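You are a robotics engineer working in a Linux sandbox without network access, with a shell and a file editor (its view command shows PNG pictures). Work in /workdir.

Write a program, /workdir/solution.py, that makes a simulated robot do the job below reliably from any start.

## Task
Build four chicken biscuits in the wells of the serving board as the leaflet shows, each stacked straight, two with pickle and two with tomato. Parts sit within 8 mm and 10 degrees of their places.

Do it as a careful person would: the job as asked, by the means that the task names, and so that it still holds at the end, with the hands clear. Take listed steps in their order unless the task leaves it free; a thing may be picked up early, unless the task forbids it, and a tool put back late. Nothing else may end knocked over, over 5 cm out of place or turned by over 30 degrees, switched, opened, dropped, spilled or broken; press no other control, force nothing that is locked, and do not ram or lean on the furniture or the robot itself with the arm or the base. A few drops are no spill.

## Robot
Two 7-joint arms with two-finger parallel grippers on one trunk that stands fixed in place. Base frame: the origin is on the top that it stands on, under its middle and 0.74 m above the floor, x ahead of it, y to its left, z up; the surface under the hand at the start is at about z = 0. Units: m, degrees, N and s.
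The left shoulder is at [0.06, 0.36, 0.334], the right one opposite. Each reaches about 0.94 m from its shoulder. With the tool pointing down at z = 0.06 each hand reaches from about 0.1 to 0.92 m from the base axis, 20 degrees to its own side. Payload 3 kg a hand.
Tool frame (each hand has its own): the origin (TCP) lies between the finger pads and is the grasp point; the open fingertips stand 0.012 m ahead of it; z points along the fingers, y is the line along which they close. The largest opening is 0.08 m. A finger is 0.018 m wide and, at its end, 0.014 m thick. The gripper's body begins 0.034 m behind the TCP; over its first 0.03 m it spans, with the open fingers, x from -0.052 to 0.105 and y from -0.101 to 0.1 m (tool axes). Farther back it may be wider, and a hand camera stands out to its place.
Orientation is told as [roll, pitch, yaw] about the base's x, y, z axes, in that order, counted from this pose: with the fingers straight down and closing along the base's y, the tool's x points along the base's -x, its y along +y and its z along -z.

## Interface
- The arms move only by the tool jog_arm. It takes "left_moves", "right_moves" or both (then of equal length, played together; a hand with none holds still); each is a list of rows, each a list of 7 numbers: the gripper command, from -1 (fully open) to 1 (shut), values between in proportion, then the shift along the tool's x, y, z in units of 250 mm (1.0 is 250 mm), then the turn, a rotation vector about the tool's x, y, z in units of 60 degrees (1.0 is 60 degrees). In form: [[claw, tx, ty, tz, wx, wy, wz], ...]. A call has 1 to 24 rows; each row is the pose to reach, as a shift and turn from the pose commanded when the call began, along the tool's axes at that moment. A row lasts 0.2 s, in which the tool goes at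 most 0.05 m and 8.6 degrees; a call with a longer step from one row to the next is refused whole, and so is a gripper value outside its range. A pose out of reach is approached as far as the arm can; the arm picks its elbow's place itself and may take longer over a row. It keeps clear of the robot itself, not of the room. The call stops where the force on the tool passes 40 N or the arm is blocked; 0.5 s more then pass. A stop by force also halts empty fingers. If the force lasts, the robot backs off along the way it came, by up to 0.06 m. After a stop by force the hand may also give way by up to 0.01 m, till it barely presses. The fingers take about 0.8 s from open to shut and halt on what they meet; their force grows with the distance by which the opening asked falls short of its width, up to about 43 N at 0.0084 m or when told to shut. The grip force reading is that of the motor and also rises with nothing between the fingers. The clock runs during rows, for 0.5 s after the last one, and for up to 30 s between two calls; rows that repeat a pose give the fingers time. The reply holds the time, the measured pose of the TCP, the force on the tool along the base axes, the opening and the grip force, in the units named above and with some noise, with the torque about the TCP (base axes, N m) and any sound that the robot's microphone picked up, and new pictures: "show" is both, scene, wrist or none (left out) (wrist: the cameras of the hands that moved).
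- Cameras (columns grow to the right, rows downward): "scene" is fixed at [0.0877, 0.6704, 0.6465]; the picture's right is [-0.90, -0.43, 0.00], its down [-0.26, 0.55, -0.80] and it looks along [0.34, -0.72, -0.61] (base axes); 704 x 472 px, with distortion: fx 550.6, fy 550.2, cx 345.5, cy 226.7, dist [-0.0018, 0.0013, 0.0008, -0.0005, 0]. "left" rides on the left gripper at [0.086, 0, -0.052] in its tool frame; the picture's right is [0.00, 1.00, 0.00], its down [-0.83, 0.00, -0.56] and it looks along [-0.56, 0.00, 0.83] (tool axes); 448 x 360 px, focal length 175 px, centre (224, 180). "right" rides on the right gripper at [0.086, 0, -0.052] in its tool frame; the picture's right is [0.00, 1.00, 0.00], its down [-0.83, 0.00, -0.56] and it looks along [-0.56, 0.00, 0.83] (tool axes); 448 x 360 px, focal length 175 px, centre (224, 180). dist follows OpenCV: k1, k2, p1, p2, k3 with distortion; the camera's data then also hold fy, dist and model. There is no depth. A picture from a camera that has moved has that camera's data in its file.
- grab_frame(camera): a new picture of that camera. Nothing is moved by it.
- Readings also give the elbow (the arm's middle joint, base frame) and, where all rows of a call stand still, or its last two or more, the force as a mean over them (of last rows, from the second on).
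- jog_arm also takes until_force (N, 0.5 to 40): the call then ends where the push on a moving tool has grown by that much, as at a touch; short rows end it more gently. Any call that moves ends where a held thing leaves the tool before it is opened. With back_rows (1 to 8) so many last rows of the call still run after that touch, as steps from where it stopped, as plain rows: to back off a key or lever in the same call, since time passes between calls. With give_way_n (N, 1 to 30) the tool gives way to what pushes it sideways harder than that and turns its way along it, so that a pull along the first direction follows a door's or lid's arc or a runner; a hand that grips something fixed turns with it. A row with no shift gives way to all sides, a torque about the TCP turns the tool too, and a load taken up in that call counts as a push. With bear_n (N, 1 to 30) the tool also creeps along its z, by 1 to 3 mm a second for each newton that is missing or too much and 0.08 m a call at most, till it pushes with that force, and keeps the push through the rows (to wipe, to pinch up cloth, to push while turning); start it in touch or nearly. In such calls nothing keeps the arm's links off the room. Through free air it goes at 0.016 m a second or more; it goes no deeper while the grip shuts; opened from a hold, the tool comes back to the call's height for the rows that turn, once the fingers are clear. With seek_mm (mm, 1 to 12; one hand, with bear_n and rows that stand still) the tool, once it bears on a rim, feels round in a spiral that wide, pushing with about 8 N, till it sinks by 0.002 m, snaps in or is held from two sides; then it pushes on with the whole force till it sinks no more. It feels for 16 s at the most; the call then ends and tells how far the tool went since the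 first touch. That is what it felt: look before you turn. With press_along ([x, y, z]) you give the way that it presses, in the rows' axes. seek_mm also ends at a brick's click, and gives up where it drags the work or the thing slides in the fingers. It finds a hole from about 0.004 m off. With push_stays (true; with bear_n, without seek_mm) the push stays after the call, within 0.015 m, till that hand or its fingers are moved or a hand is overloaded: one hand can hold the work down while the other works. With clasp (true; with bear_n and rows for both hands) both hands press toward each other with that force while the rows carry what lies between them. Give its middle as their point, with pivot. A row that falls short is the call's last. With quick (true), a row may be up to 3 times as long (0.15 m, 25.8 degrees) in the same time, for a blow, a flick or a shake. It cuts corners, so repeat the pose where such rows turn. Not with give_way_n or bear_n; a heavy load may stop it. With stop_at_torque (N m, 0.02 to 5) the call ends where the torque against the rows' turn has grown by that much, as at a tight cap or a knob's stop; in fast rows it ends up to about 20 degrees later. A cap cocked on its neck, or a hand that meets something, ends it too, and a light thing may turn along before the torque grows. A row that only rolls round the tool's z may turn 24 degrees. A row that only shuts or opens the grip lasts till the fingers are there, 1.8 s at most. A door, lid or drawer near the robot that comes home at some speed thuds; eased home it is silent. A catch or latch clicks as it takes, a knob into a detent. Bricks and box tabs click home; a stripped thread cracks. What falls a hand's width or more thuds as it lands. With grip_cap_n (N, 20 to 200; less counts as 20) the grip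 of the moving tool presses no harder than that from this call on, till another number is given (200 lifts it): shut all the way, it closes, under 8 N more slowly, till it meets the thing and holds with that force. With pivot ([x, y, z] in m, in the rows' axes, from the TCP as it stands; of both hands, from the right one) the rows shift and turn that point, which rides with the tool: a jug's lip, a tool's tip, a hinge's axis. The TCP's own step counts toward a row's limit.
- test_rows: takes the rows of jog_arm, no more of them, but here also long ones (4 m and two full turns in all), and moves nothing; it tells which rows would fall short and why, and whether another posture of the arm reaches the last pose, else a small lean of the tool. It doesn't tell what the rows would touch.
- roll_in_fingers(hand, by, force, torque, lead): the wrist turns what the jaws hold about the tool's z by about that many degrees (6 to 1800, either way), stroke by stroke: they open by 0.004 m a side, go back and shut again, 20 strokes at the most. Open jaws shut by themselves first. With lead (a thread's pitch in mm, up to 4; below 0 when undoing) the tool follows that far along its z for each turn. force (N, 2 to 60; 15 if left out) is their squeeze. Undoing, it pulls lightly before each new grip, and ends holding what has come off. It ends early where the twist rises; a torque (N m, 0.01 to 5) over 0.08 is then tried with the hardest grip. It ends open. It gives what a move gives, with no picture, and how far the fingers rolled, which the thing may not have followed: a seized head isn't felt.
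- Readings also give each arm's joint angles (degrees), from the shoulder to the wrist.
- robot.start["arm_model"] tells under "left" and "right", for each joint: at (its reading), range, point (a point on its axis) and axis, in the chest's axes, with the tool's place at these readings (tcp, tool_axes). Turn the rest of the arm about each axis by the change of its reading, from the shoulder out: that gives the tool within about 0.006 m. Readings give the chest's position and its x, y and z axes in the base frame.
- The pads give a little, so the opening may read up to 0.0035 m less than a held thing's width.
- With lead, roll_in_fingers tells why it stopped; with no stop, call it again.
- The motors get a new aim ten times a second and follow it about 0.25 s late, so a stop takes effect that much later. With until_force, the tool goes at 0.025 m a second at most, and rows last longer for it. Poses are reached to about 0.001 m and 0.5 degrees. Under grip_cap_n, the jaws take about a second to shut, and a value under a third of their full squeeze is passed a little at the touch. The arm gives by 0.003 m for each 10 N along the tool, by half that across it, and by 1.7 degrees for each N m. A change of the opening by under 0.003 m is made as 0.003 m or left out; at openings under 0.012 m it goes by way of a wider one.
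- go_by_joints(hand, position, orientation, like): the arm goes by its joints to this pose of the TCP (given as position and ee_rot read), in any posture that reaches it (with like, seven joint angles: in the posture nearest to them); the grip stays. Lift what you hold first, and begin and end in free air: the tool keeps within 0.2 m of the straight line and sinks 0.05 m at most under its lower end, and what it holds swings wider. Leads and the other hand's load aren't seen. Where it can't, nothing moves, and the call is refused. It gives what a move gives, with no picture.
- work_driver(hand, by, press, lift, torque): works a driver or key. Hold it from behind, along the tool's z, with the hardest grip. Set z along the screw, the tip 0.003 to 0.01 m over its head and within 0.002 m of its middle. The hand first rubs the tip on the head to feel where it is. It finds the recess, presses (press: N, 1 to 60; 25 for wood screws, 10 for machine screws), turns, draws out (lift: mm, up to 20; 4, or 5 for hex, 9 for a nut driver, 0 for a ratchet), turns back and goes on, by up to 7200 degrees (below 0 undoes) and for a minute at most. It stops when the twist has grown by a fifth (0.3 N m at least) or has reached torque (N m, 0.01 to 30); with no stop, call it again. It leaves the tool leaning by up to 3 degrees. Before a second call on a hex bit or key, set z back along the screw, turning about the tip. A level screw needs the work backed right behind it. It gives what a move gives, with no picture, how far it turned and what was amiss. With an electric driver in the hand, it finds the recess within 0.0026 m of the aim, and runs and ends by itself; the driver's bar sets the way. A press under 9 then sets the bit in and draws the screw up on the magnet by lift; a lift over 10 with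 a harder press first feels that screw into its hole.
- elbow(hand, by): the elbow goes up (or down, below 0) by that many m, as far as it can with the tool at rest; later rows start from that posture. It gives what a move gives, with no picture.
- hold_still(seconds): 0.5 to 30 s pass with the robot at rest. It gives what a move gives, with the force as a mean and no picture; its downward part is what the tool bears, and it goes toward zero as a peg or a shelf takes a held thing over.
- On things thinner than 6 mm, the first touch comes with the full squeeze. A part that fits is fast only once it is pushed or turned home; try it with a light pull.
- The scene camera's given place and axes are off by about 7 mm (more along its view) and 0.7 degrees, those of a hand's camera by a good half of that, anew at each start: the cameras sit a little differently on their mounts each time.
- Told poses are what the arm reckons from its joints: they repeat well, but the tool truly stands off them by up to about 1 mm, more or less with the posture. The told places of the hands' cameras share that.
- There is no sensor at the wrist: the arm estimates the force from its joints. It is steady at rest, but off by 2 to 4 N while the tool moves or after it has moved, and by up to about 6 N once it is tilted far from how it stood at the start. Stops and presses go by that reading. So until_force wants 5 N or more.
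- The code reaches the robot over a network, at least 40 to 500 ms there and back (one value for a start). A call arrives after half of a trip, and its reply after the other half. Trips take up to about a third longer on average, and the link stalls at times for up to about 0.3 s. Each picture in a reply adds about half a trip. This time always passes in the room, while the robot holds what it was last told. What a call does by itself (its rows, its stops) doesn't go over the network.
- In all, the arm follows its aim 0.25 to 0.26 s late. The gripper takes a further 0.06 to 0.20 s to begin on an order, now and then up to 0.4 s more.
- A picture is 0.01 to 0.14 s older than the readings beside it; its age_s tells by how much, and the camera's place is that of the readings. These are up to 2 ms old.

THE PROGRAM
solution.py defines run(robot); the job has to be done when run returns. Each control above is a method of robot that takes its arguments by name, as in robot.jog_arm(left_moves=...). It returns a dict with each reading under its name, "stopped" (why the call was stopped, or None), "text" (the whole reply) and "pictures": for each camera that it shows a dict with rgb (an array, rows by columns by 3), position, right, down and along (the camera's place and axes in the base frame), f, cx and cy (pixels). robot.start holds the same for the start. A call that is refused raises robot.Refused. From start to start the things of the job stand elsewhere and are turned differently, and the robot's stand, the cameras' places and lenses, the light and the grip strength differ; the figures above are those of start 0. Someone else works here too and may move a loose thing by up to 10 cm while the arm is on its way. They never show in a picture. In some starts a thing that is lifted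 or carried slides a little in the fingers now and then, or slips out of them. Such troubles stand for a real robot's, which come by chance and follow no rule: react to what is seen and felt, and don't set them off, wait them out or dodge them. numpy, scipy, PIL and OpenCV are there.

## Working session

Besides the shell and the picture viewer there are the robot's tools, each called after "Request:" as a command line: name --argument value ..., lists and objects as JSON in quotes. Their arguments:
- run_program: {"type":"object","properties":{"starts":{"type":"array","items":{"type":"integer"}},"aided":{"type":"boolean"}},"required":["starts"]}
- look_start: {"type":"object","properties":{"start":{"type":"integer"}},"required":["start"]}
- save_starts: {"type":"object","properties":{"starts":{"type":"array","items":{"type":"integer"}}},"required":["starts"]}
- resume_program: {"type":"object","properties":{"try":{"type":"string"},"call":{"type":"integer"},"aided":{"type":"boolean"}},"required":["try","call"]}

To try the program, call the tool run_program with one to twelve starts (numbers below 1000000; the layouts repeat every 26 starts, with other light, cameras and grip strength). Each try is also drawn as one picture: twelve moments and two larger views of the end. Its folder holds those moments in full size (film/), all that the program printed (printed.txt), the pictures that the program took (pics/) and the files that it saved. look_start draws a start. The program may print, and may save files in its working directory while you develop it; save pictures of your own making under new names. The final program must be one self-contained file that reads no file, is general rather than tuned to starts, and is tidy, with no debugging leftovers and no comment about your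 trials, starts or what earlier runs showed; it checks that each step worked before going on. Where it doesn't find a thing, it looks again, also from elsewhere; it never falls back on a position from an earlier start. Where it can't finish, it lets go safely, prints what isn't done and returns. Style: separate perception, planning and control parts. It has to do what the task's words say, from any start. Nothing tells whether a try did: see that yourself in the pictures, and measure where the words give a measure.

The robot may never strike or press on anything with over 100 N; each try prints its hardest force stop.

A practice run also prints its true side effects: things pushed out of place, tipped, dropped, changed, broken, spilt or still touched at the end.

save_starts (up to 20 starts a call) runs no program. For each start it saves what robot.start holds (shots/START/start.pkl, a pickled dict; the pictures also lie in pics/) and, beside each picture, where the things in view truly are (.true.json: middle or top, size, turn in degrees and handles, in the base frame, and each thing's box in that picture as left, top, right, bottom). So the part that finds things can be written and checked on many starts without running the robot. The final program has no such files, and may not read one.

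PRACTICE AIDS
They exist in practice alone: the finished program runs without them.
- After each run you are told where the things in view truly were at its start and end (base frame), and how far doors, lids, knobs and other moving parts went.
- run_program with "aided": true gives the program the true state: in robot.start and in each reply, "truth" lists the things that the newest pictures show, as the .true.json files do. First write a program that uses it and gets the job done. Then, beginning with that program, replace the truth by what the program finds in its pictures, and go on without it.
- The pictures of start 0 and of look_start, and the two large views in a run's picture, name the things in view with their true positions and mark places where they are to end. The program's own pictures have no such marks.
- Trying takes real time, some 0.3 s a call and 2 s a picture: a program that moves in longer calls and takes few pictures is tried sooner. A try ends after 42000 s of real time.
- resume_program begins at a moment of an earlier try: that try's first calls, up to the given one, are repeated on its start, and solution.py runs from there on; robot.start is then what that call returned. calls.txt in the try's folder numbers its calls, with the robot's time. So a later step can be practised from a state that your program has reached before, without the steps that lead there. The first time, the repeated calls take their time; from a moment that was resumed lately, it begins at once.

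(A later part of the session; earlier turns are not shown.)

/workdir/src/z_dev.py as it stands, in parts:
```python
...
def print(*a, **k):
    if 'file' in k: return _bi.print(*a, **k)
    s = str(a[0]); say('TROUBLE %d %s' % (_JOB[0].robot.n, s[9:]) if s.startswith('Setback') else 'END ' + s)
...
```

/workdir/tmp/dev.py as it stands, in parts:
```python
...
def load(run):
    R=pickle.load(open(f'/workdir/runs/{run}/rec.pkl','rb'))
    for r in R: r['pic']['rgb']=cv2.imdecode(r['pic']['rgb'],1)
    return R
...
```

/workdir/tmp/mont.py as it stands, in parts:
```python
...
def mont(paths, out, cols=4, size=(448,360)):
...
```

Request:
run_program --starts '[212,213,214,215,216,217]'

```text
start 212: the program ran to its end; ended at 698 s after 472 calls; force stops 0; side effects: none; picture: runs/048_start212/film.png
truly, at the start (base frame, m): serving board middle [0.322, 0.045, 0.009], turned -91.0 degrees; biscuit base middle [0.206, 0.297, 0.012], turned -92.0 degrees; fried chicken round middle [0.238, -0.138, 0.013], turned -57.0 degrees; pickle slice middle [0.241, -0.238, 0.008], turned -26.0 degrees; biscuit crown middle [0.209, 0.397, 0.015], turned 1.0 degrees; biscuit base middle [0.276, 0.295, 0.012], turned -25.0 degrees; fried chicken round middle [0.307, -0.135, 0.013], turned 10.0 degrees; tomato slice middle [0.311, -0.235, 0.008], turned 41.0 degrees; biscuit crown middle [0.279, 0.395, 0.015], turned 68.0 degrees; biscuit base middle [0.346, 0.293, 0.012], turned 42.0 degrees; fried chicken round middle [0.377, -0.133, 0.013], turned 77.0 degrees; tomato slice middle [0.381, -0.233, 0.008], turned 108.0 degrees; biscuit crown middle [0.349, 0.393, 0.015], turned 135.0 degrees; biscuit base middle [0.416, 0.291, 0.012], turned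 109.0 degrees; fried chicken round middle [0.447, -0.131, 0.013], turned 144.0 degrees; pickle slice middle [0.451, -0.231, 0.008], turned 175.0 degrees
truly, at the end (base frame, m): serving board middle [0.322, 0.045, 0.009], turned -91.0 degrees; biscuit base middle [0.238, 0.097, 0.022], turned 121.0 degrees; fried chicken round middle [0.234, -0.003, 0.038], turned 81.0 degrees; biscuit crown middle [0.24, 0.095, 0.066], turned 120.0 degrees; biscuit base middle [0.339, 0.094, 0.022], turned -168.0 degrees; fried chicken round middle [0.336, -0.006, 0.038], turned 50.0 degrees; tomato slice middle [0.237, -0.004, 0.051], turned 174.0 degrees; biscuit crown middle [0.339, 0.094, 0.066], turned -150.0 degrees; biscuit base middle [0.236, -0.004, 0.022], turned -105.0 degrees; fried chicken round middle [0.239, 0.097, 0.038], turned 117.0 degrees; tomato slice middle [0.337, 0.094, 0.051], turned 128.0 degrees; biscuit crown middle [0.238, -0.004, 0.066], turned -81.0 degrees; biscuit base middle [0.335, -0.006, 0.022], turned 140.0 degrees; fried chicken round middle [0.337, 0.095, 0.038], turned 145.0 degrees; pickle slice middle [0.237, 0.096, 0.051], turned 155.0 degrees; biscuit crown middle [0.337, -0.005, 0.066], turned -160.0 degrees
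Setback: a biscuit crown is not where it should be.
All four chicken biscuits are built.

start 213: the program ran to its end; ended at 619 s after 449 calls; force stops 0; side effects: none; picture: runs/048_start213/film.png
truly, at the start (base frame, m): serving board middle [0.282, 0.069, 0.009], turned -92.0 degrees; biscuit base middle [0.19, 0.298, 0.012], turned -93.0 degrees; fried chicken round middle [0.15, -0.129, 0.013], turned -62.0 degrees; pickle slice middle [0.145, -0.229, 0.008], turned -31.0 degrees; biscuit crown middle [0.195, 0.398, 0.015], turned 0.0 degrees; biscuit base middle [0.26, 0.295, 0.012], turned -26.0 degrees; fried chicken round middle [0.22, -0.133, 0.013], turned 5.0 degrees; tomato slice middle [0.215, -0.233, 0.008], turned 36.0 degrees; biscuit crown middle [0.265, 0.394, 0.015], turned 67.0 degrees; biscuit base middle [0.33, 0.291, 0.012], turned 41.0 degrees; fried chicken round middle [0.29, -0.137, 0.013], turned 72.0 degrees; tomato slice middle [0.285, -0.237, 0.008], turned 103.0 degrees; biscuit crown middle [0.335, 0.391, 0.015], turned 134.0 degrees; biscuit base middle [0.4, 0.287, 0.012], turned 108.0 degrees; fried chicken round middle [0.36, -0.14, 0.013], turned 139.0 degrees; pickle slice middle [0.355, -0.24, 0.008], turned 170.0 degrees
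truly, at the end (base frame, m): serving board middle [0.282, 0.069, 0.009], turned -92.0 degrees; biscuit base middle [0.199, 0.123, 0.022], turned 78.0 degrees; fried chicken round middle [0.194, 0.023, 0.038], turned 164.0 degrees; biscuit crown middle [0.198, 0.122, 0.066], turned 149.0 degrees; biscuit base middle [0.3, 0.118, 0.022], turned -168.0 degrees; fried chicken round middle [0.295, 0.019, 0.038], turned 140.0 degrees; biscuit crown middle [0.3, 0.118, 0.066], turned -63.0 degrees; biscuit base middle [0.196, 0.022, 0.022], turned -149.0 degrees; fried chicken round middle [0.2, 0.124, 0.038], turned 77.0 degrees; biscuit crown middle [0.195, 0.022, 0.066], turned -127.0 degrees; biscuit base middle [0.295, 0.017, 0.022], turned 138.0 degrees; fried chicken round middle [0.3, 0.119, 0.038], turned 169.0 degrees; biscuit crown middle [0.295, 0.018, 0.066], turned -129.0 degrees; corn cob middle [0.417, -0.364, 0.038], turned 110.0 degrees; corn cob middle [0.417, -0.432, 0.038], turned 150.0 degrees; corn cob middle [0.335, -0.364, 0.038], turned 30.0 degrees
All four chicken biscuits are built.

start 214: the program ran to its end; ended at 615 s after 443 calls; force stops 0; side effects: none; picture: runs/048_start214/film.png
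truly, at the start (base frame, m): serving board middle [0.359, 0.001, 0.009], turned -88.0 degrees; biscuit base middle [0.2, 0.24, 0.012], turned -91.0 degrees; biscuit crown middle [0.202, 0.34, 0.015], turned 2.0 degrees; biscuit base middle [0.27, 0.239, 0.012], turned -24.0 degrees; fried chicken round middle [0.3, -0.185, 0.013], turned 10.0 degrees; tomato slice middle [0.304, -0.285, 0.008], turned 41.0 degrees; biscuit crown middle [0.272, 0.339, 0.015], turned 69.0 degrees; biscuit base middle [0.34, 0.237, 0.012], turned 43.0 degrees; fried chicken round middle [0.37, -0.183, 0.013], turned 77.0 degrees; tomato slice middle [0.374, -0.283, 0.008], turned 108.0 degrees; biscuit crown middle [0.342, 0.337, 0.015], turned 136.0 degrees; biscuit base middle [0.41, 0.236, 0.012], turned 110.0 degrees; fried chicken round middle [0.44, -0.181, 0.013], turned 144.0 degrees; pickle slice middle [0.444, -0.281, 0.008], turned 175.0 degrees; biscuit crown middle [0.411, 0.336, 0.015], turned -157.0 degrees; biscuit leaflet middle [0.619, 0.01, 0.133], turned -90.0 degrees
truly, at the end (base frame, m): serving board middle [0.359, 0.001, 0.009], turned -88.0 degrees; biscuit base middle [0.272, 0.047, 0.022], turned 120.0 degrees; fried chicken round middle [0.276, -0.053, 0.038], turned 87.0 degrees; pickle slice middle [0.375, -0.049, 0.051], turned -179.0 degrees; biscuit crown middle [0.273, 0.048, 0.066], turned -130.0 degrees; biscuit base middle [0.373, 0.05, 0.022], turned -169.0 degrees; fried chicken round middle [0.376, -0.05, 0.038], turned 144.0 degrees; tomato slice middle [0.276, -0.052, 0.051], turned 164.0 degrees; biscuit crown middle [0.372, 0.051, 0.066], turned -75.0 degrees; biscuit base middle [0.276, -0.052, 0.022], turned 82.0 degrees; fried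 chicken round middle [0.272, 0.047, 0.038], turned 117.0 degrees; tomato slice middle [0.372, 0.051, 0.051], turned 158.0 degrees; biscuit crown middle [0.276, -0.052, 0.066], turned -10.0 degrees; biscuit base middle [0.376, -0.049, 0.022], turned 78.0 degrees; fried chicken round middle [0.372, 0.05, 0.038], turned 115.0 degrees; biscuit crown middle [0.375, -0.048, 0.066], turned 172.0 degrees
Setback: a biscuit base is not where it should be.
All four chicken biscuits are built.

start 215: the program ran to its end; ended at 589 s after 414 calls; force stops 0; side effects: none; picture: runs/048_start215/film.png
truly, at the start (base frame, m): serving board middle [0.319, -0.03, 0.009], turned -92.0 degrees; biscuit base middle [0.22, 0.153, 0.012], turned -92.0 degrees; fried chicken round middle [0.216, -0.24, 0.013], turned -53.0 degrees; pickle slice middle [0.227, -0.339, 0.008], turned -22.0 degrees; biscuit crown middle [0.223, 0.253, 0.015], turned 1.0 degrees; biscuit base middle [0.29, 0.151, 0.012], turned -25.0 degrees; fried chicken round middle [0.285, -0.232, 0.013], turned 14.0 degrees; tomato slice middle [0.296, -0.332, 0.008], turned 45.0 degrees; biscuit crown middle [0.293, 0.251, 0.015], turned 68.0 degrees; biscuit base middle [0.36, 0.149, 0.012], turned 42.0 degrees; fried chicken round middle [0.355, -0.224, 0.013], turned 81.0 degrees; tomato slice middle [0.366, -0.324, 0.008], turned 112.0 degrees; biscuit crown middle [0.363, 0.249, 0.015], turned 135.0 degrees; biscuit base middle [0.43, 0.147, 0.012], turned 109.0 degrees; fried chicken round middle [0.424, -0.217, 0.013], turned 148.0 degrees; pickle slice middle [0.436, -0.316, 0.008], turned 179.0 degrees
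truly, at the end (base frame, m): serving board middle [0.319, -0.03, 0.009], turned -92.0 degrees; biscuit base middle [0.235, 0.022, 0.022], turned 121.0 degrees; fried chicken round middle [0.234, -0.077, 0.038], turned 90.0 degrees; pickle slice middle [0.332, -0.081, 0.051], turned -179.0 degrees; biscuit crown middle [0.236, 0.023, 0.066], turned -146.0 degrees; biscuit base middle [0.335, 0.018, 0.022], turned 15.0 degrees; fried chicken round middle [0.334, -0.081, 0.038], turned 146.0 degrees; tomato slice middle [0.232, -0.077, 0.051], turned 169.0 degrees; biscuit crown middle [0.337, 0.019, 0.066], turned -67.0 degrees; biscuit base middle [0.233, -0.077, 0.022], turned 3.0 degrees; fried chicken round middle [0.237, 0.022, 0.038], turned 111.0 degrees; tomato slice middle [0.336, 0.019, 0.051], turned 133.0 degrees; biscuit crown middle [0.232, -0.077, 0.066], turned 107.0 degrees; biscuit base middle [0.332, -0.081, 0.022], turned 139.0 degrees; fried chicken round middle [0.336, 0.018, 0.038], turned 169.0 degrees; pickle slice middle [0.236, 0.023, 0.051], turned 179.0 degrees
Setback: a biscuit crown is not where it should be.
All four chicken biscuits are built.

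start 216: the program ran to its end; ended at 669 s after 438 calls; force stops 0; side effects: none; picture: runs/048_start216/film.png
truly, at the start (base frame, m): serving board middle [0.312, 0.069, 0.009], turned -92.0 degrees; biscuit base middle [0.211, 0.259, 0.012], turned -81.0 degrees; fried chicken round middle [0.24, -0.142, 0.013], turned -54.0 degrees; pickle slice middle [0.248, -0.242, 0.008], turned -23.0 degrees; biscuit crown middle [0.195, 0.358, 0.015], turned 12.0 degrees; biscuit base middle [0.28, 0.271, 0.012], turned -14.0 degrees; fried chicken round middle [0.31, -0.136, 0.013], turned 13.0 degrees; tomato slice middle [0.318, -0.236, 0.008], turned 44.0 degrees; biscuit crown middle [0.264, 0.37, 0.015], turned 79.0 degrees; biscuit base middle [0.349, 0.282, 0.012], turned 53.0 degrees; fried chicken round middle [0.379, -0.131, 0.013], turned 80.0 degrees; tomato slice middle [0.387, -0.23, 0.008], turned 111.0 degrees; biscuit crown middle [0.333, 0.381, 0.015], turned 146.0 degrees; biscuit base middle [0.418, 0.294, 0.012], turned 120.0 degrees; fried chicken round middle [0.449, -0.125, 0.013], turned 147.0 degrees; pickle slice middle [0.457, -0.225, 0.008], turned 178.0 degrees
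truly, at the end (base frame, m): serving board middle [0.312, 0.069, 0.009], turned -92.0 degrees; biscuit base middle [0.229, 0.122, 0.022], turned 123.0 degrees; fried chicken round middle [0.227, 0.022, 0.038], turned 85.0 degrees; biscuit crown middle [0.231, 0.121, 0.066], turned -167.0 degrees; biscuit base middle [0.33, 0.117, 0.022], turned -162.0 degrees; fried chicken round middle [0.325, 0.019, 0.038], turned 52.0 degrees; tomato slice middle [0.226, 0.022, 0.051], turned 178.0 degrees; biscuit crown middle [0.33, 0.119, 0.066], turned -74.0 degrees; biscuit base middle [0.226, 0.022, 0.022], turned -101.0 degrees; fried chicken round middle [0.231, 0.122, 0.038], turned 119.0 degrees; biscuit crown middle [0.226, 0.021, 0.066], turned -8.0 degrees; biscuit base middle [0.325, 0.018, 0.022], turned 141.0 degrees; fried chicken round middle [0.33, 0.118, 0.038], turned 166.0 degrees; biscuit crown middle [0.326, 0.018, 0.066], turned -126.0 degrees; corn cob middle [0.417, -0.364, 0.038], turned 110.0 degrees; corn cob middle [0.417, -0.432, 0.038], turned 150.0 degrees
All four chicken biscuits are built.

start 217: the program ran to its end; ended at 618 s after 429 calls; force stops 0; side effects: none; picture: runs/048_start217/film.png
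truly, at the start (base frame, m): serving board middle [0.355, -0.034, 0.009], turned 91.0 degrees; biscuit base middle [0.216, 0.166, 0.012], turned -77.0 degrees; fried chicken round middle [0.221, -0.221, 0.013], turned -64.0 degrees; pickle slice middle [0.213, -0.321, 0.008], turned -33.0 degrees; biscuit crown middle [0.194, 0.263, 0.015], turned 16.0 degrees; biscuit base middle [0.284, 0.181, 0.012], turned -10.0 degrees; fried chicken round middle [0.291, -0.227, 0.013], turned 3.0 degrees; tomato slice middle [0.282, -0.327, 0.008], turned 34.0 degrees; biscuit crown middle [0.262, 0.279, 0.015], turned 83.0 degrees; biscuit base middle [0.353, 0.197, 0.012], turned 57.0 degrees; fried chicken round middle [0.36, -0.233, 0.013], turned 70.0 degrees; tomato slice middle [0.352, -0.333, 0.008], turned 101.0 degrees; biscuit crown middle [0.331, 0.294, 0.015], turned 150.0 degrees; biscuit base middle [0.421, 0.212, 0.012], turned 124.0 degrees; fried chicken round middle [0.43, -0.239, 0.013], turned 137.0 degrees; pickle slice middle [0.422, -0.338, 0.008], turned 168.0 degrees
truly, at the end (base frame, m): serving board middle [0.355, -0.034, 0.009], turned 91.0 degrees; biscuit base middle [0.34, 0.016, 0.022], turned 124.0 degrees; fried chicken round middle [0.341, -0.084, 0.038], turned 85.0 degrees; biscuit crown middle [0.339, 0.017, 0.066], turned -148.0 degrees; biscuit base middle [0.438, 0.018, 0.022], turned -152.0 degrees; fried chicken round middle [0.34, 0.015, 0.038], turned 144.0 degrees; tomato slice middle [0.341, -0.085, 0.051], turned -174.0 degrees; biscuit crown middle [0.438, 0.018, 0.066], turned -76.0 degrees; biscuit base middle [0.341, -0.084, 0.022], turned 86.0 degrees; fried chicken round middle [0.441, -0.083, 0.038], turned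 30.0 degrees; biscuit crown middle [0.34, -0.083, 0.066], turned -7.0 degrees; biscuit base middle [0.44, -0.082, 0.022], turned 144.0 degrees; fried chicken round middle [0.44, 0.017, 0.038], turned 167.0 degrees; pickle slice middle [0.44, -0.082, 0.051], turned 166.0 degrees; biscuit crown middle [0.44, -0.082, 0.066], turned -124.0 degrees; corn cob middle [0.417, -0.464, 0.038], turned 110.0 degrees
Setback: a pickle slice is not where it should be.
All four chicken biscuits are built.
```

```bash
cd /workdir && md5sum solution.py tmp/final_v2.py && ls runs | tail -7
```

```text
a9c885d6a8914e518f909f5868794813  solution.py
a9c885d6a8914e518f909f5868794813  tmp/final_v2.py
047_start74
048_start212
048_start213
048_start214
048_start215
048_start216
048_start217
```

Request:
run_program --starts '[218,219,220,221,222,223]'

```text
start 218: the program ran to its end; ended at 622 s after 401 calls; force stops 0; side effects: none; picture: runs/049_start218/film.png
truly, at the start (base frame, m): serving board middle [0.352, 0.05, 0.009], turned -88.0 degrees; biscuit base middle [0.188, 0.264, 0.012], turned -97.0 degrees; fried chicken round middle [0.217, -0.138, 0.013], turned -56.0 degrees; pickle slice middle [0.221, -0.238, 0.008], turned -25.0 degrees; biscuit crown middle [0.2, 0.363, 0.015], turned -4.0 degrees; biscuit base middle [0.258, 0.256, 0.012], turned -30.0 degrees; fried chicken round middle [0.287, -0.135, 0.013], turned 11.0 degrees; tomato slice middle [0.291, -0.235, 0.008], turned 42.0 degrees; biscuit crown middle [0.27, 0.355, 0.015], turned 63.0 degrees; biscuit base middle [0.327, 0.247, 0.012], turned 37.0 degrees; fried chicken round middle [0.357, -0.132, 0.013], turned 78.0 degrees; tomato slice middle [0.361, -0.232,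 0.008], turned 109.0 degrees; biscuit crown middle [0.339, 0.346, 0.015], turned 130.0 degrees; biscuit base middle [0.396, 0.239, 0.012], turned 104.0 degrees; fried chicken round middle [0.426, -0.129, 0.013], turned 145.0 degrees; pickle slice middle [0.431, -0.228, 0.008], turned 176.0 degrees
truly, at the end (base frame, m): serving board middle [0.352, 0.05, 0.009], turned -88.0 degrees; biscuit base middle [0.265, 0.096, 0.022], turned 120.0 degrees; fried chicken round middle [0.268, -0.003, 0.038], turned 89.0 degrees; biscuit crown middle [0.265, 0.096, 0.066], turned -173.0 degrees; biscuit base middle [0.366, 0.099, 0.022], turned -162.0 degrees; fried chicken round middle [0.368, -0.001, 0.038], turned 51.0 degrees; biscuit crown middle [0.366, 0.099, 0.066], turned -76.0 degrees; biscuit base middle [0.269, -0.004, 0.022], turned -99.0 degrees; fried chicken round middle [0.266, 0.097, 0.038], turned 117.0 degrees; biscuit crown middle [0.268, -0.004, 0.066], turned -87.0 degrees; biscuit base middle [0.368, -0.001, 0.022], turned 84.0 degrees; fried chicken round middle [0.365, 0.099, 0.038], turned 114.0 degrees; biscuit crown middle [0.368, -0.001, 0.066], turned -123.0 degrees; corn cob middle [0.417, -0.364, 0.038], turned 110.0 degrees; corn cob middle [0.417, -0.432, 0.038], turned 150.0 degrees; corn cob middle [0.335, -0.364, 0.038], turned 30.0 degrees
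All four chicken biscuits are built.

start 219: the program ran to its end; ended at 743 s after 469 calls; force stops 0; side effects: none; picture: runs/049_start219/film.png
truly, at the start (base frame, m): serving board middle [0.331, 0.057, 0.009], turned -89.0 degrees; biscuit base middle [0.181, 0.31, 0.012], turned -97.0 degrees; fried chicken round middle [0.213, -0.133, 0.013], turned -61.0 degrees; pickle slice middle [0.209, -0.233, 0.008], turned -30.0 degrees; biscuit crown middle [0.193, 0.409, 0.015], turned -4.0 degrees; biscuit base middle [0.251, 0.302, 0.012], turned -30.0 degrees; fried chicken round middle [0.282, -0.136, 0.013], turned 6.0 degrees; tomato slice middle [0.279, -0.236, 0.008], turned 37.0 degrees; biscuit crown middle [0.262, 0.401, 0.015], turned 63.0 degrees; biscuit base middle [0.32, 0.294, 0.012], turned 37.0 degrees; fried chicken round middle [0.352, -0.139, 0.013], turned 73.0 degrees; tomato slice middle [0.349, -0.239, 0.008], turned 104.0 degrees; biscuit crown middle [0.332, 0.393, 0.015], turned 130.0 degrees; biscuit base middle [0.39, 0.286, 0.012], turned 104.0 degrees; fried chicken round middle [0.422, -0.142, 0.013], turned 140.0 degrees; pickle slice middle [0.418, -0.241, 0.008], turned 171.0 degrees
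truly, at the end (base frame, m): serving board middle [0.331, 0.057, 0.009], turned -89.0 degrees; biscuit base middle [0.247, 0.107, 0.022], turned 116.0 degrees; fried chicken round middle [0.244, 0.007, 0.038], turned 82.0 degrees; pickle slice middle [0.346, 0.007, 0.051], turned 130.0 degrees; biscuit crown middle [0.245, 0.107, 0.066], turned -177.0 degrees; biscuit base middle [0.346, 0.106, 0.022], turned -163.0 degrees; fried chicken round middle [0.347, 0.007, 0.038], turned -34.0 degrees; tomato slice middle [0.246, 0.006, 0.051], turned -173.0 degrees; biscuit crown middle [0.344, 0.107, 0.066], turned -147.0 degrees; biscuit base middle [0.247, 0.006, 0.022], turned -99.0 degrees; fried chicken round middle [0.246, 0.106, 0.038], turned 33.0 degrees; tomato slice middle [0.344, 0.107, 0.051], turned 74.0 degrees; biscuit crown middle [0.246, 0.006, 0.066], turned -86.0 degrees; biscuit base middle [0.347, 0.007, 0.022], turned 84.0 degrees; fried chicken round middle [0.344, 0.108, 0.038], turned 170.0 degrees; pickle slice middle [0.244, 0.106, 0.051], turned -150.0 degrees
Setback: a biscuit crown is not where it should be.
All four chicken biscuits are built.

start 220: the program ran to its end; ended at 605 s after 455 calls; force stops 0; side effects: none; picture: runs/049_start220/film.png
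truly, at the start (base frame, m): serving board middle [0.33, 0.057, 0.009], turned -85.0 degrees; biscuit base middle [0.174, 0.295, 0.012], turned -97.0 degrees; fried chicken round middle [0.157, -0.132, 0.013], turned -59.0 degrees; pickle slice middle [0.158, -0.232, 0.008], turned -28.0 degrees; biscuit crown middle [0.186, 0.394, 0.015], turned -4.0 degrees; biscuit base middle [0.244, 0.286, 0.012], turned -30.0 degrees; fried chicken round middle [0.227, -0.131, 0.013], turned 8.0 degrees; tomato slice middle [0.228, -0.231, 0.008], turned 39.0 degrees; biscuit crown middle [0.256, 0.385, 0.015], turned 63.0 degrees; biscuit base middle [0.313, 0.278, 0.012], turned 37.0 degrees; fried chicken round middle [0.297, -0.131, 0.013], turned 75.0 degrees; tomato slice middle [0.298, -0.231, 0.008], turned 106.0 degrees; biscuit crown middle [0.325, 0.377, 0.015], turned 130.0 degrees; biscuit base middle [0.383, 0.269, 0.012], turned 104.0 degrees; fried chicken round middle [0.367, -0.13, 0.013], turned 142.0 degrees; pickle slice middle [0.368, -0.23, 0.008], turned 173.0 degrees
truly, at the end (base frame, m): serving board middle [0.33, 0.057, 0.009], turned -85.0 degrees; biscuit base middle [0.243, 0.099, 0.022], turned 116.0 degrees; fried chicken round middle [0.249, 0.0, 0.038], turned 124.0 degrees; biscuit crown middle [0.243, 0.097, 0.066], turned 163.0 degrees; biscuit base middle [0.342, 0.108, 0.022], turned -168.0 degrees; fried chicken round middle [0.349, 0.009, 0.038], turned 135.0 degrees; biscuit crown middle [0.342, 0.106, 0.066], turned -76.0 degrees; biscuit base middle [0.25, -0.001, 0.022], turned -104.0 degrees; fried chicken round middle [0.24, 0.099, 0.038], turned 115.0 degrees; biscuit crown middle [0.252, -0.001, 0.066], turned -83.0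 degrees; biscuit base middle [0.349, 0.009, 0.022], turned 84.0 degrees; fried chicken round middle [0.339, 0.109, 0.038], turned 170.0 degrees; biscuit crown middle [0.35, 0.008, 0.066], turned 177.0 degrees; corn cob middle [0.417, -0.364, 0.038], turned 110.0 degrees; corn cob middle [0.417, -0.432, 0.038], turned 150.0 degrees; corn cob middle [0.335, -0.364, 0.038], turned 30.0 degrees
All four chicken biscuits are built.

start 221: the program ran to its end; ended at 516 s after 405 calls; force stops 0; side effects: none; picture: runs/049_start221/film.png
truly, at the start (base frame, m): serving board middle [0.352, 0.063, 0.009], turned -85.0 degrees; biscuit base middle [0.188, 0.254, 0.012], turned -92.0 degrees; fried chicken round middle [0.23, -0.134, 0.013], turned -63.0 degrees; pickle slice middle [0.223, -0.234, 0.008], turned -32.0 degrees; biscuit crown middle [0.191, 0.354, 0.015], turned 1.0 degrees; biscuit base middle [0.258, 0.252, 0.012], turned -25.0 degrees; fried chicken round middle [0.299, -0.139, 0.013], turned 4.0 degrees; tomato slice middle [0.293, -0.238, 0.008], turned 35.0 degrees; biscuit crown middle [0.261, 0.352, 0.015], turned 68.0 degrees; biscuit base middle [0.328, 0.25, 0.012], turned 42.0 degrees; fried chicken round middle [0.369, -0.143, 0.013], turned 71.0 degrees; tomato slice middle [0.363, -0.243, 0.008], turned 102.0 degrees; biscuit crown middle [0.331, 0.35, 0.015], turned 135.0 degrees; biscuit base middle [0.398, 0.248, 0.012], turned 109.0 degrees; fried chicken round middle [0.439, -0.148, 0.013], turned 138.0 degrees; pickle slice middle [0.433, -0.247, 0.008], turned 169.0 degrees
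truly, at the end (base frame, m): serving board middle [0.352, 0.063, 0.009], turned -85.0 degrees; biscuit base middle [0.261, 0.105, 0.022], turned 118.0 degrees; fried chicken round middle [0.272, 0.006, 0.038], turned 84.0 degrees; biscuit crown middle [0.262, 0.105, 0.066], turned -155.0 degrees; biscuit base middle [0.362, 0.114, 0.022], turned -166.0 degrees; fried chicken round middle [0.37, 0.014, 0.038], turned -36.0 degrees; biscuit crown middle [0.363, 0.113, 0.066], turned -69.0 degrees; biscuit base middle [0.271, 0.005, 0.022], turned -95.0 degrees; fried chicken round middle [0.261, 0.106, 0.038], turned 31.0 degrees; biscuit crown middle [0.272, 0.005, 0.066], turned -2.0 degrees; biscuit base middle [0.37, 0.014, 0.022], turned 140.0 degrees; fried chicken round middle [0.361, 0.115, 0.038], turned 168.0 degrees; biscuit crown middle [0.372, 0.014, 0.066], turned 173.0 degrees; corn cob middle [0.417, -0.364, 0.038], turned 110.0 degrees; corn cob middle [0.417, -0.432, 0.038], turned 150.0 degrees; corn cob middle [0.335, -0.364, 0.038], turned 30.0 degrees
All four chicken biscuits are built.

start 222: the program ran to its end; ended at 581 s after 424 calls; force stops 0; side effects: none; picture: runs/049_start222/film.png
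truly, at the start (base frame, m): serving board middle [0.316, -0.037, 0.009], turned -89.0 degrees; biscuit base middle [0.208, 0.196, 0.012], turned -94.0 degrees; fried chicken round middle [0.228, -0.236, 0.013], turned -56.0 degrees; pickle slice middle [0.233, -0.336, 0.008], turned -25.0 degrees; biscuit crown middle [0.215, 0.296, 0.015], turned -1.0 degrees; biscuit base middle [0.278, 0.191, 0.012], turned -27.0 degrees; fried chicken round middle [0.297, -0.232, 0.013], turned 11.0 degrees; tomato slice middle [0.303, -0.332, 0.008], turned 42.0 degrees; biscuit crown middle [0.285, 0.291, 0.015], turned 66.0 degrees; biscuit base middle [0.348, 0.187, 0.012], turned 40.0 degrees; fried chicken round middle [0.367, -0.228, 0.013], turned 78.0 degrees; tomato slice middle [0.373, -0.327, 0.008], turned 109.0 degrees; biscuit crown middle [0.354, 0.286, 0.015], turned 133.0 degrees; biscuit base middle [0.418, 0.182, 0.012], turned 107.0 degrees; fried chicken round middle [0.437, -0.223, 0.013], turned 145.0 degrees; pickle slice middle [0.443, -0.323, 0.008], turned 176.0 degrees
truly, at the end (base frame, m): serving board middle [0.316, -0.037, 0.009], turned -89.0 degrees; biscuit base middle [0.229, 0.012, 0.022], turned 124.0 degrees; fried chicken round middle [0.232, -0.089, 0.038], turned 87.0 degrees; biscuit crown middle [0.229, 0.011, 0.066], turned -149.0 degrees; biscuit base middle [0.33, 0.014, 0.022], turned -169.0 degrees; fried chicken round middle [0.332, -0.086, 0.038], turned 153.0 degrees; biscuit crown middle [0.329, 0.012, 0.066], turned -67.0 degrees; biscuit base middle [0.232, -0.089, 0.022], turned 11.0 degrees; fried chicken round middle [0.23, 0.011, 0.038], turned 108.0 degrees; biscuit crown middle [0.23, -0.089, 0.066],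 turned -2.0 degrees; biscuit base middle [0.331, -0.087, 0.022], turned 137.0 degrees; fried chicken round middle [0.33, 0.014, 0.038], turned 115.0 degrees; biscuit crown middle [0.33, -0.087, 0.066], turned -130.0 degrees; corn cob middle [0.417, -0.464, 0.038], turned 110.0 degrees; corn cob middle [0.335, -0.464, 0.038], turned 30.0 degrees; corn cob middle [0.417, -0.532, 0.038], turned 150.0 degrees
Setback: a pickle slice is not where it should be.
All four chicken biscuits are built.

start 223: the program ran to its end; ended at 658 s after 457 calls; force stops 0; side effects: none; picture: runs/049_start223/film.png
truly, at the start (base frame, m): serving board middle [0.299, 0.04, 0.009], turned -85.0 degrees; biscuit base middle [0.217, 0.23, 0.012], turned -83.0 degrees; fried chicken round middle [0.228, -0.149, 0.013], turned -58.0 degrees; pickle slice middle [0.229, -0.249, 0.008], turned -27.0 degrees; biscuit crown middle [0.206, 0.33, 0.015], turned 10.0 degrees; biscuit base middle [0.287, 0.238, 0.012], turned -16.0 degrees; fried chicken round middle [0.298, -0.149, 0.013], turned 9.0 degrees; tomato slice middle [0.299, -0.249, 0.008], turned 40.0 degrees; biscuit crown middle [0.275, 0.338, 0.015], turned 77.0 degrees; biscuit base middle [0.356, 0.247, 0.012], turned 51.0 degrees; fried chicken round middle [0.368, -0.148, 0.013], turned 76.0 degrees; tomato slice middle [0.369, -0.248, 0.008], turned 107.0 degrees; biscuit crown middle [0.345, 0.346, 0.015], turned 144.0 degrees; biscuit base middle [0.426, 0.255, 0.012], turned 118.0 degrees; fried chicken round middle [0.438, -0.147, 0.013], turned 143.0 degrees; pickle slice middle [0.439, -0.247, 0.008], turned 174.0 degrees
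truly, at the end (base frame, m): serving board middle [0.299, 0.04, 0.009], turned -85.0 degrees; biscuit base middle [0.211, 0.084, 0.022], turned 114.0 degrees; fried chicken round middle [0.219, -0.017, 0.038], turned 90.0 degrees; biscuit crown middle [0.211, 0.083, 0.066], turned -148.0 degrees; biscuit base middle [0.31, 0.091, 0.022], turned -168.0 degrees; fried chicken round middle [0.319, -0.009, 0.038], turned 49.0 degrees; biscuit crown middle [0.311, 0.09, 0.066], turned -68.0 degrees; biscuit base middle [0.22, -0.017, 0.022], turned 81.0 degrees; fried chicken round middle [0.212, 0.083, 0.038], turned 116.0 degrees; biscuit crown middle [0.219, -0.016, 0.066], turned -8.0 degrees; biscuit base middle [0.318, -0.009, 0.022], turned 138.0 degrees; fried chicken round middle [0.311, 0.091, 0.038], turned 112.0 degrees; biscuit crown middle [0.317, -0.009, 0.066], turned -129.0 degrees; corn cob middle [0.417, -0.364, 0.038], turned 110.0 degrees; corn cob middle [0.417, -0.432, 0.038], turned 150.0 degrees; corn cob middle [0.335, -0.364, 0.038], turned 30.0 degrees
Setback: a biscuit base is not where it should be.
All four chicken biscuits are built.
```

```bash
cd /workdir && cat > tmp/verify.py <<'E'
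import numpy as np
# true end positions in mm, as the tries reported them: board x y turn | B base, C chicken, T tomato, P pickle, K crown
D={
212:"322 45 -91|B238,97 C234,-3 K240,95 B339,94 C336,-6 T237,-4 K339,94 B236,-4 C239,97 T337,94 K238,-4 B335,-6 C337,95 P237,96 K337,-5",
213:"282 69 -92|B199,123 C194,23 K198,122 B300,118 C295,19 K300,118 B196,22 C200,124 K195,22 B295,17 C300,119 K295,18",
214:"359 1 -88|B272,47 C276,-53 P375,-49 K273,48 B373,50 C376,-50 T276,-52 K372,51 B276,-52 C272,47 T372,51 K276,-52 B376,-49 C372,50 K375,-48",
215:"319 -30 -92|B235,22 C234,-77 P332,-81 K236,23 B335,18 C334,-81 T232,-77 K337,19 B233,-77 C237,22 T336,19 K232,-77 B332,-81 C336,18 P236,23",
216:"312 69 -92|B229,122 C227,22 K231,121 B330,117 C325,19 T226,22 K330,119 B226,22 C231,122 K226,21 B325,18 C330,118 K326,18",
217:"355 -34 91|B340,16 C341,-84 K339,17 B438,18 C340,15 T341,-85 K438,18 B341,-84 C441,-83 K340,-83 B440,-82 C440,17 P440,-82 K440,-82",
218:"352 50 -88|B265,96 C268,-3 K265,96 B366,99 C368,-1 K366,99 B269,-4 C266,97 K268,-4 B368,-1 C365,99 K368,-1",
219:"331 57 -89|B247,107 C244,7 P346,7 K245,107 B346,106 C347,7 T246,6 K344,107 B247,6 C246,106 T344,107 K246,6 B347,7 C344,108 P244,106",
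220:"330 57 -85|B243,99 C249,0 K243,97 B342,108 C349,9 K342,106 B250,-1 C240,99 K252,-1 B349,9 C339,109 K350,8",
221:"352 63 -85|B261,105 C272,6 K262,105 B362,114 C370,14 K363,113 B271,5 C261,106 K272,5 B370,14 C361,115 K372,14",
222:"316 -37 -89|B229,12 C232,-89 K229,11 B330,14 C332,-86 K329,12 B232,-89 C230,11 K230,-89 B331,-87 C330,14 K330,-87",
223:"299 40 -85|B211,84 C219,-17 K211,83 B310,91 C319,-9 K311,90 B220,-17 C212,83 K219,-16 B318,-9 C311,91 K317,-9"}
for s,t in D.items():
    b,ps=t.split('|'); x,y,a=map(float,b.split()); a=np.radians(a+90); u=np.array([np.cos(a),np.sin(a)]); v=np.array([-u[1],u[0]]); c=np.array([x,y])-35*u
    e=[];ok=True
    for p in ps.split():
        q=np.array(p[1:].split(','),float)-c; o=np.array([q@u,q@v]); e.append(np.linalg.norm(np.abs(o)-50))
        if p[0] in 'TP': ok&=(o[0]*o[1]>0)==(p[0]=='T')
    print(s,len(e),'parts, worst %.1f mm'%max(e),'slices on right wells' if ok else 'WRONG SLICE')
E
python tmp/verify.py
python - <<'E'
import glob,sys
sys.path.insert(0,'/workdir/tmp'); from mont import mont
import os; os.chdir('/workdir')
R=sorted(glob.glob('runs/04[89]_*'))
mont([sorted(glob.glob(d+'/pics/*_right.png'))[-1] for d in R],'tmp/slices.png',4,(400,321))
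mont([sorted(glob.glob(d+'/pics/*_left.png'))[-1] for d in R],'tmp/ends.png',4,(400,321))
E
cat runs/04[89]*/printed.txt | sort | uniq -c
```

```text
212 15 parts, worst 2.6 mm slices on right wells
213 12 parts, worst 2.4 mm slices on right wells
214 15 parts, worst 1.7 mm slices on right wells
215 15 parts, worst 1.8 mm slices on right wells
216 13 parts, worst 2.4 mm slices on right wells
217 14 parts, worst 1.5 mm slices on right wells
218 12 parts, worst 1.7 mm slices on right wells
219 15 parts, worst 3.2 mm slices on right wells
220 12 parts, worst 3.1 mm slices on right wells
221 12 parts, worst 2.1 mm slices on right wells
222 12 parts, worst 2.0 mm slices on right wells
223 12 parts, worst 2.1 mm slices on right wells
     12 All four chicken biscuits are built.
      2 Setback: a biscuit base is not where it should be.
      3 Setback: a biscuit crown is not where it should be.
      2 Setback: a pickle slice is not where it should be.
```

View /workdir/tmp/slices.png

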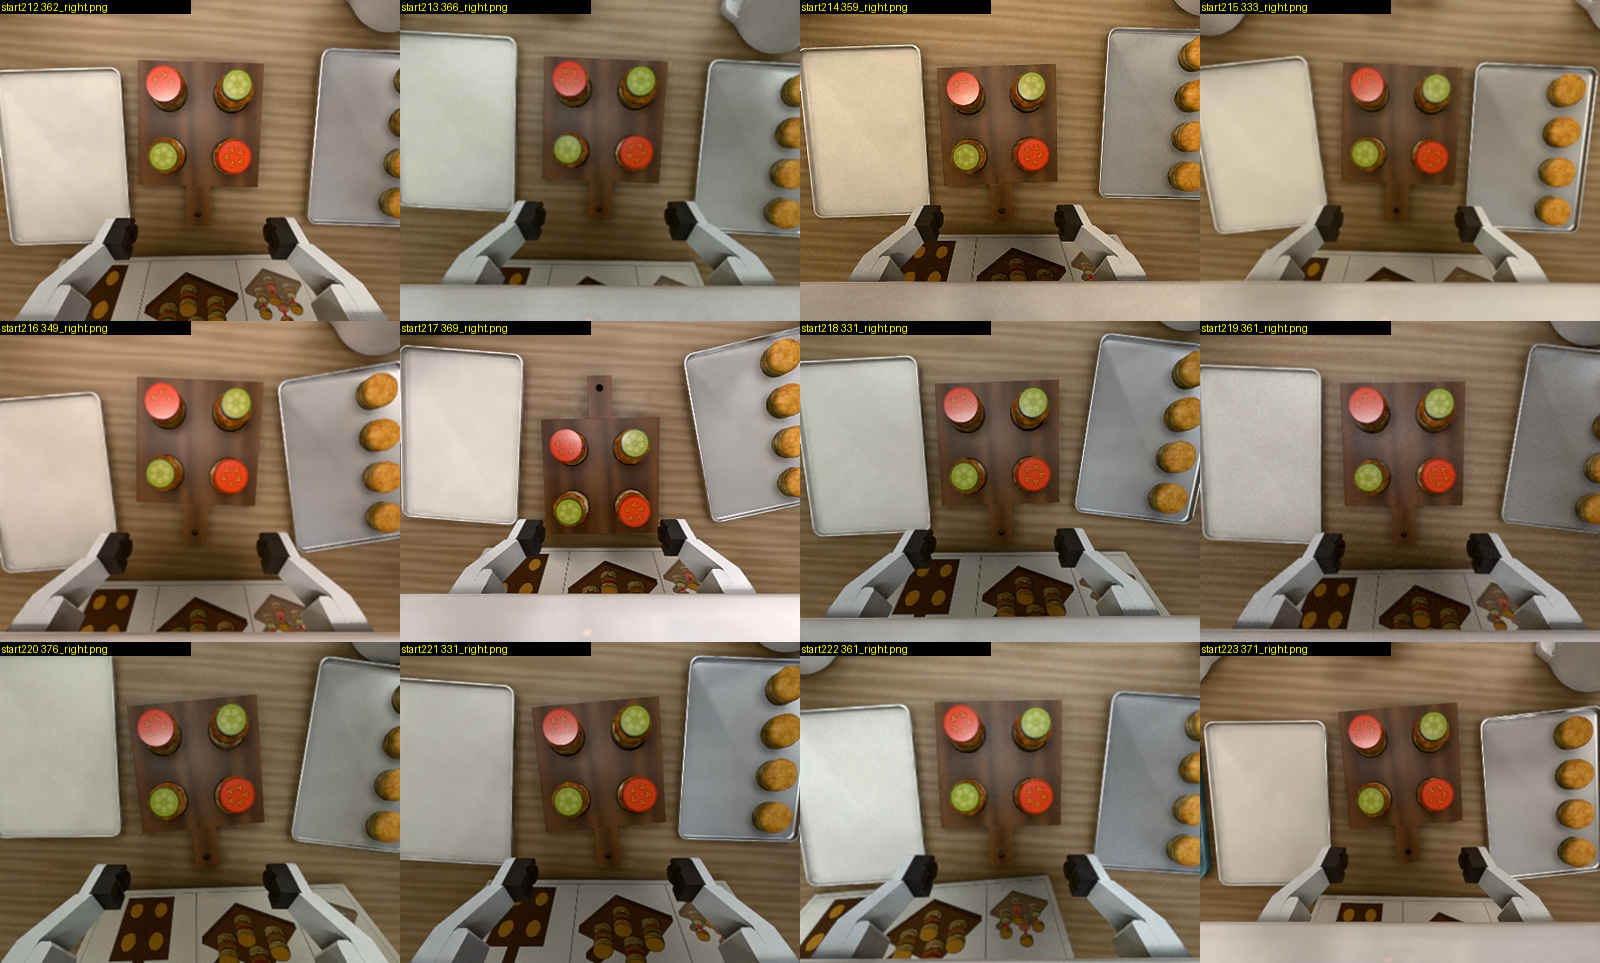

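View /workdir/tmp/ends.png

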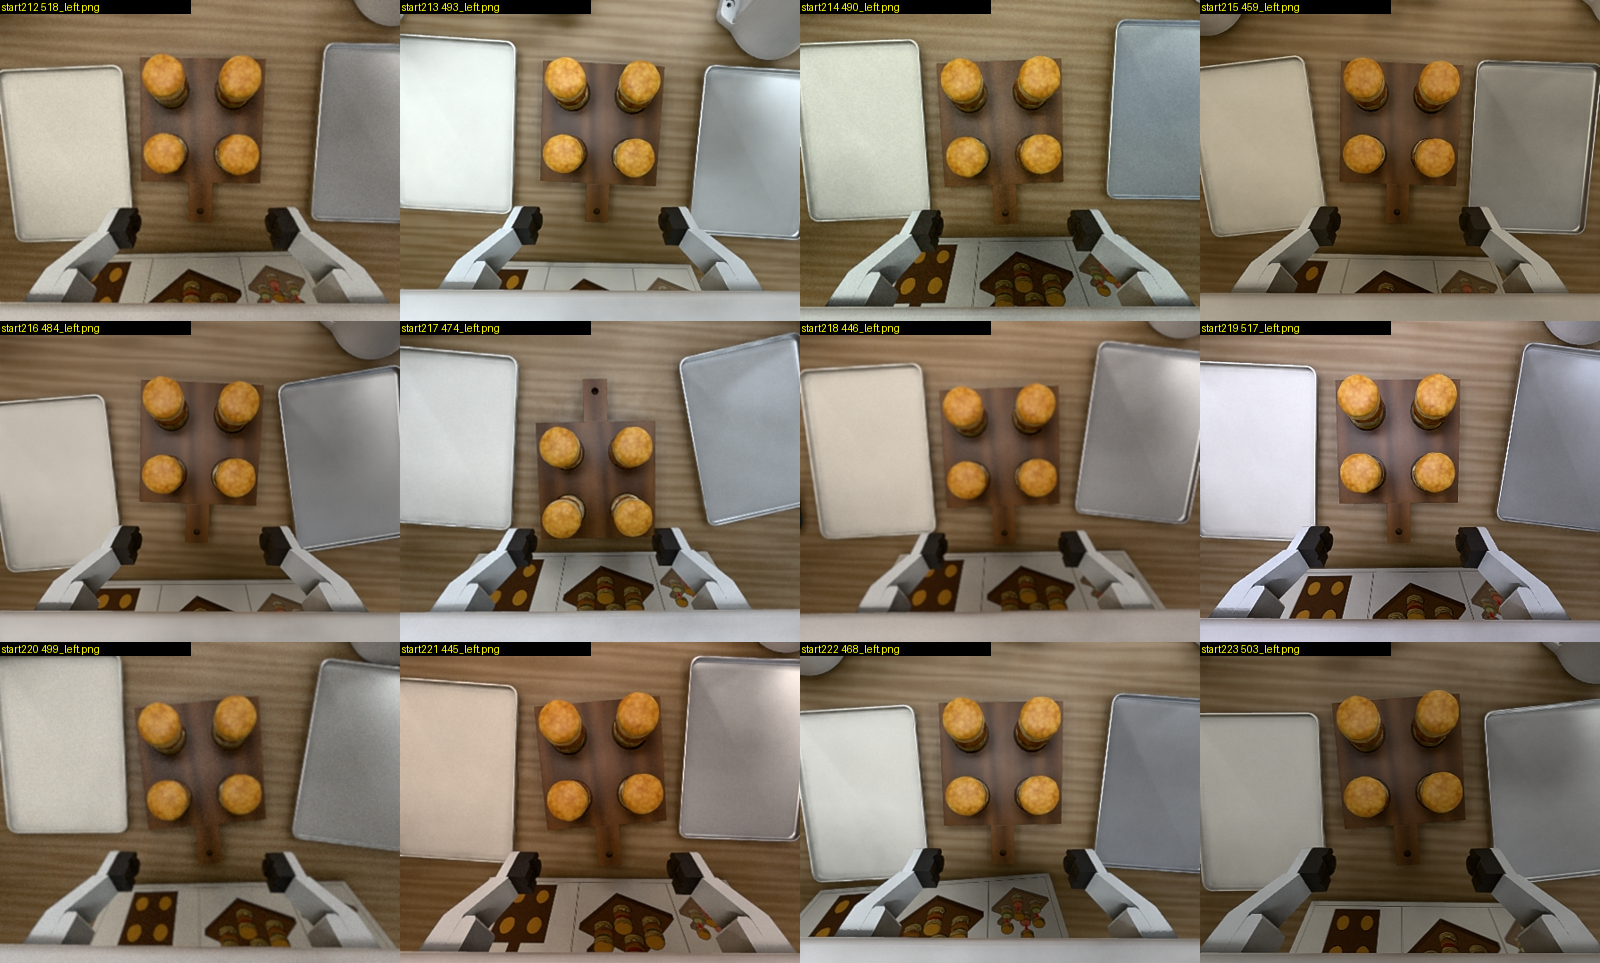

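```bash
cd /workdir && python - <<'E'
import glob,sys,os,json,numpy as np
sys.path.insert(0,'/workdir/tmp'); from mont import mont
out=[]
for d in sorted(glob.glob('runs/04[89]_*')):
    t=open(d+'/printed.txt').read()
    if 'Setback' not in t: continue
    hand='right' if 'pickle' in t else 'left'
    P=sorted(glob.glob(d+f'/pics/*_{hand}.png'))[1:]
    Z=[json.load(open(p[:-3]+'json'))['position'][2] for p in P]
    i=next(i for i in range(6,len(P)-6) if min(Z[i:i+6])>0.2 and Z[i-1]<0.2)
    out+=[P[0],P[i-2],P[i] if hand=='left' else P[i+1]]
mont(out,'tmp/moved.png',6,(300,241))
E
md5sum solution.py tmp/final_v2.py runs/049_start223/solution.py; grep -n -i -E "truth|pickle\.|open\(|debug|start [0-9]" solution.py | wc -l
```

```text
a9c885d6a8914e518f909f5868794813  solution.py
a9c885d6a8914e518f909f5868794813  tmp/final_v2.py
a9c885d6a8914e518f909f5868794813  runs/049_start223/solution.py
0
```

View /workdir/tmp/moved.png

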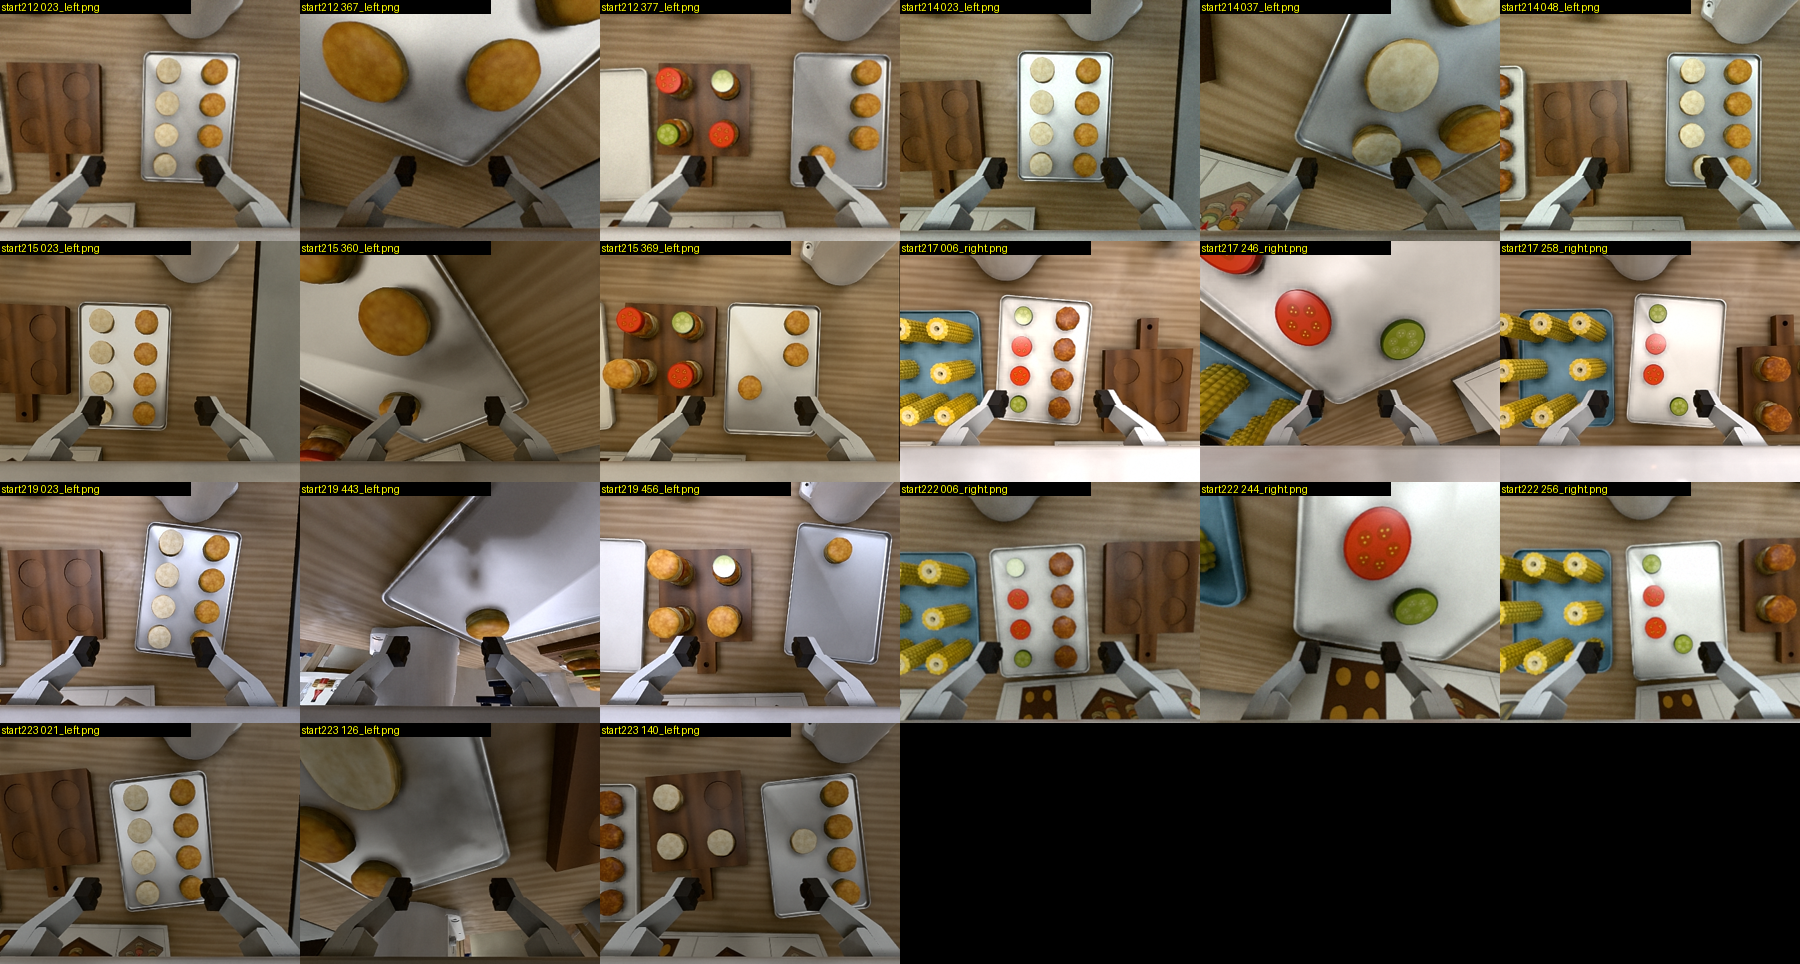

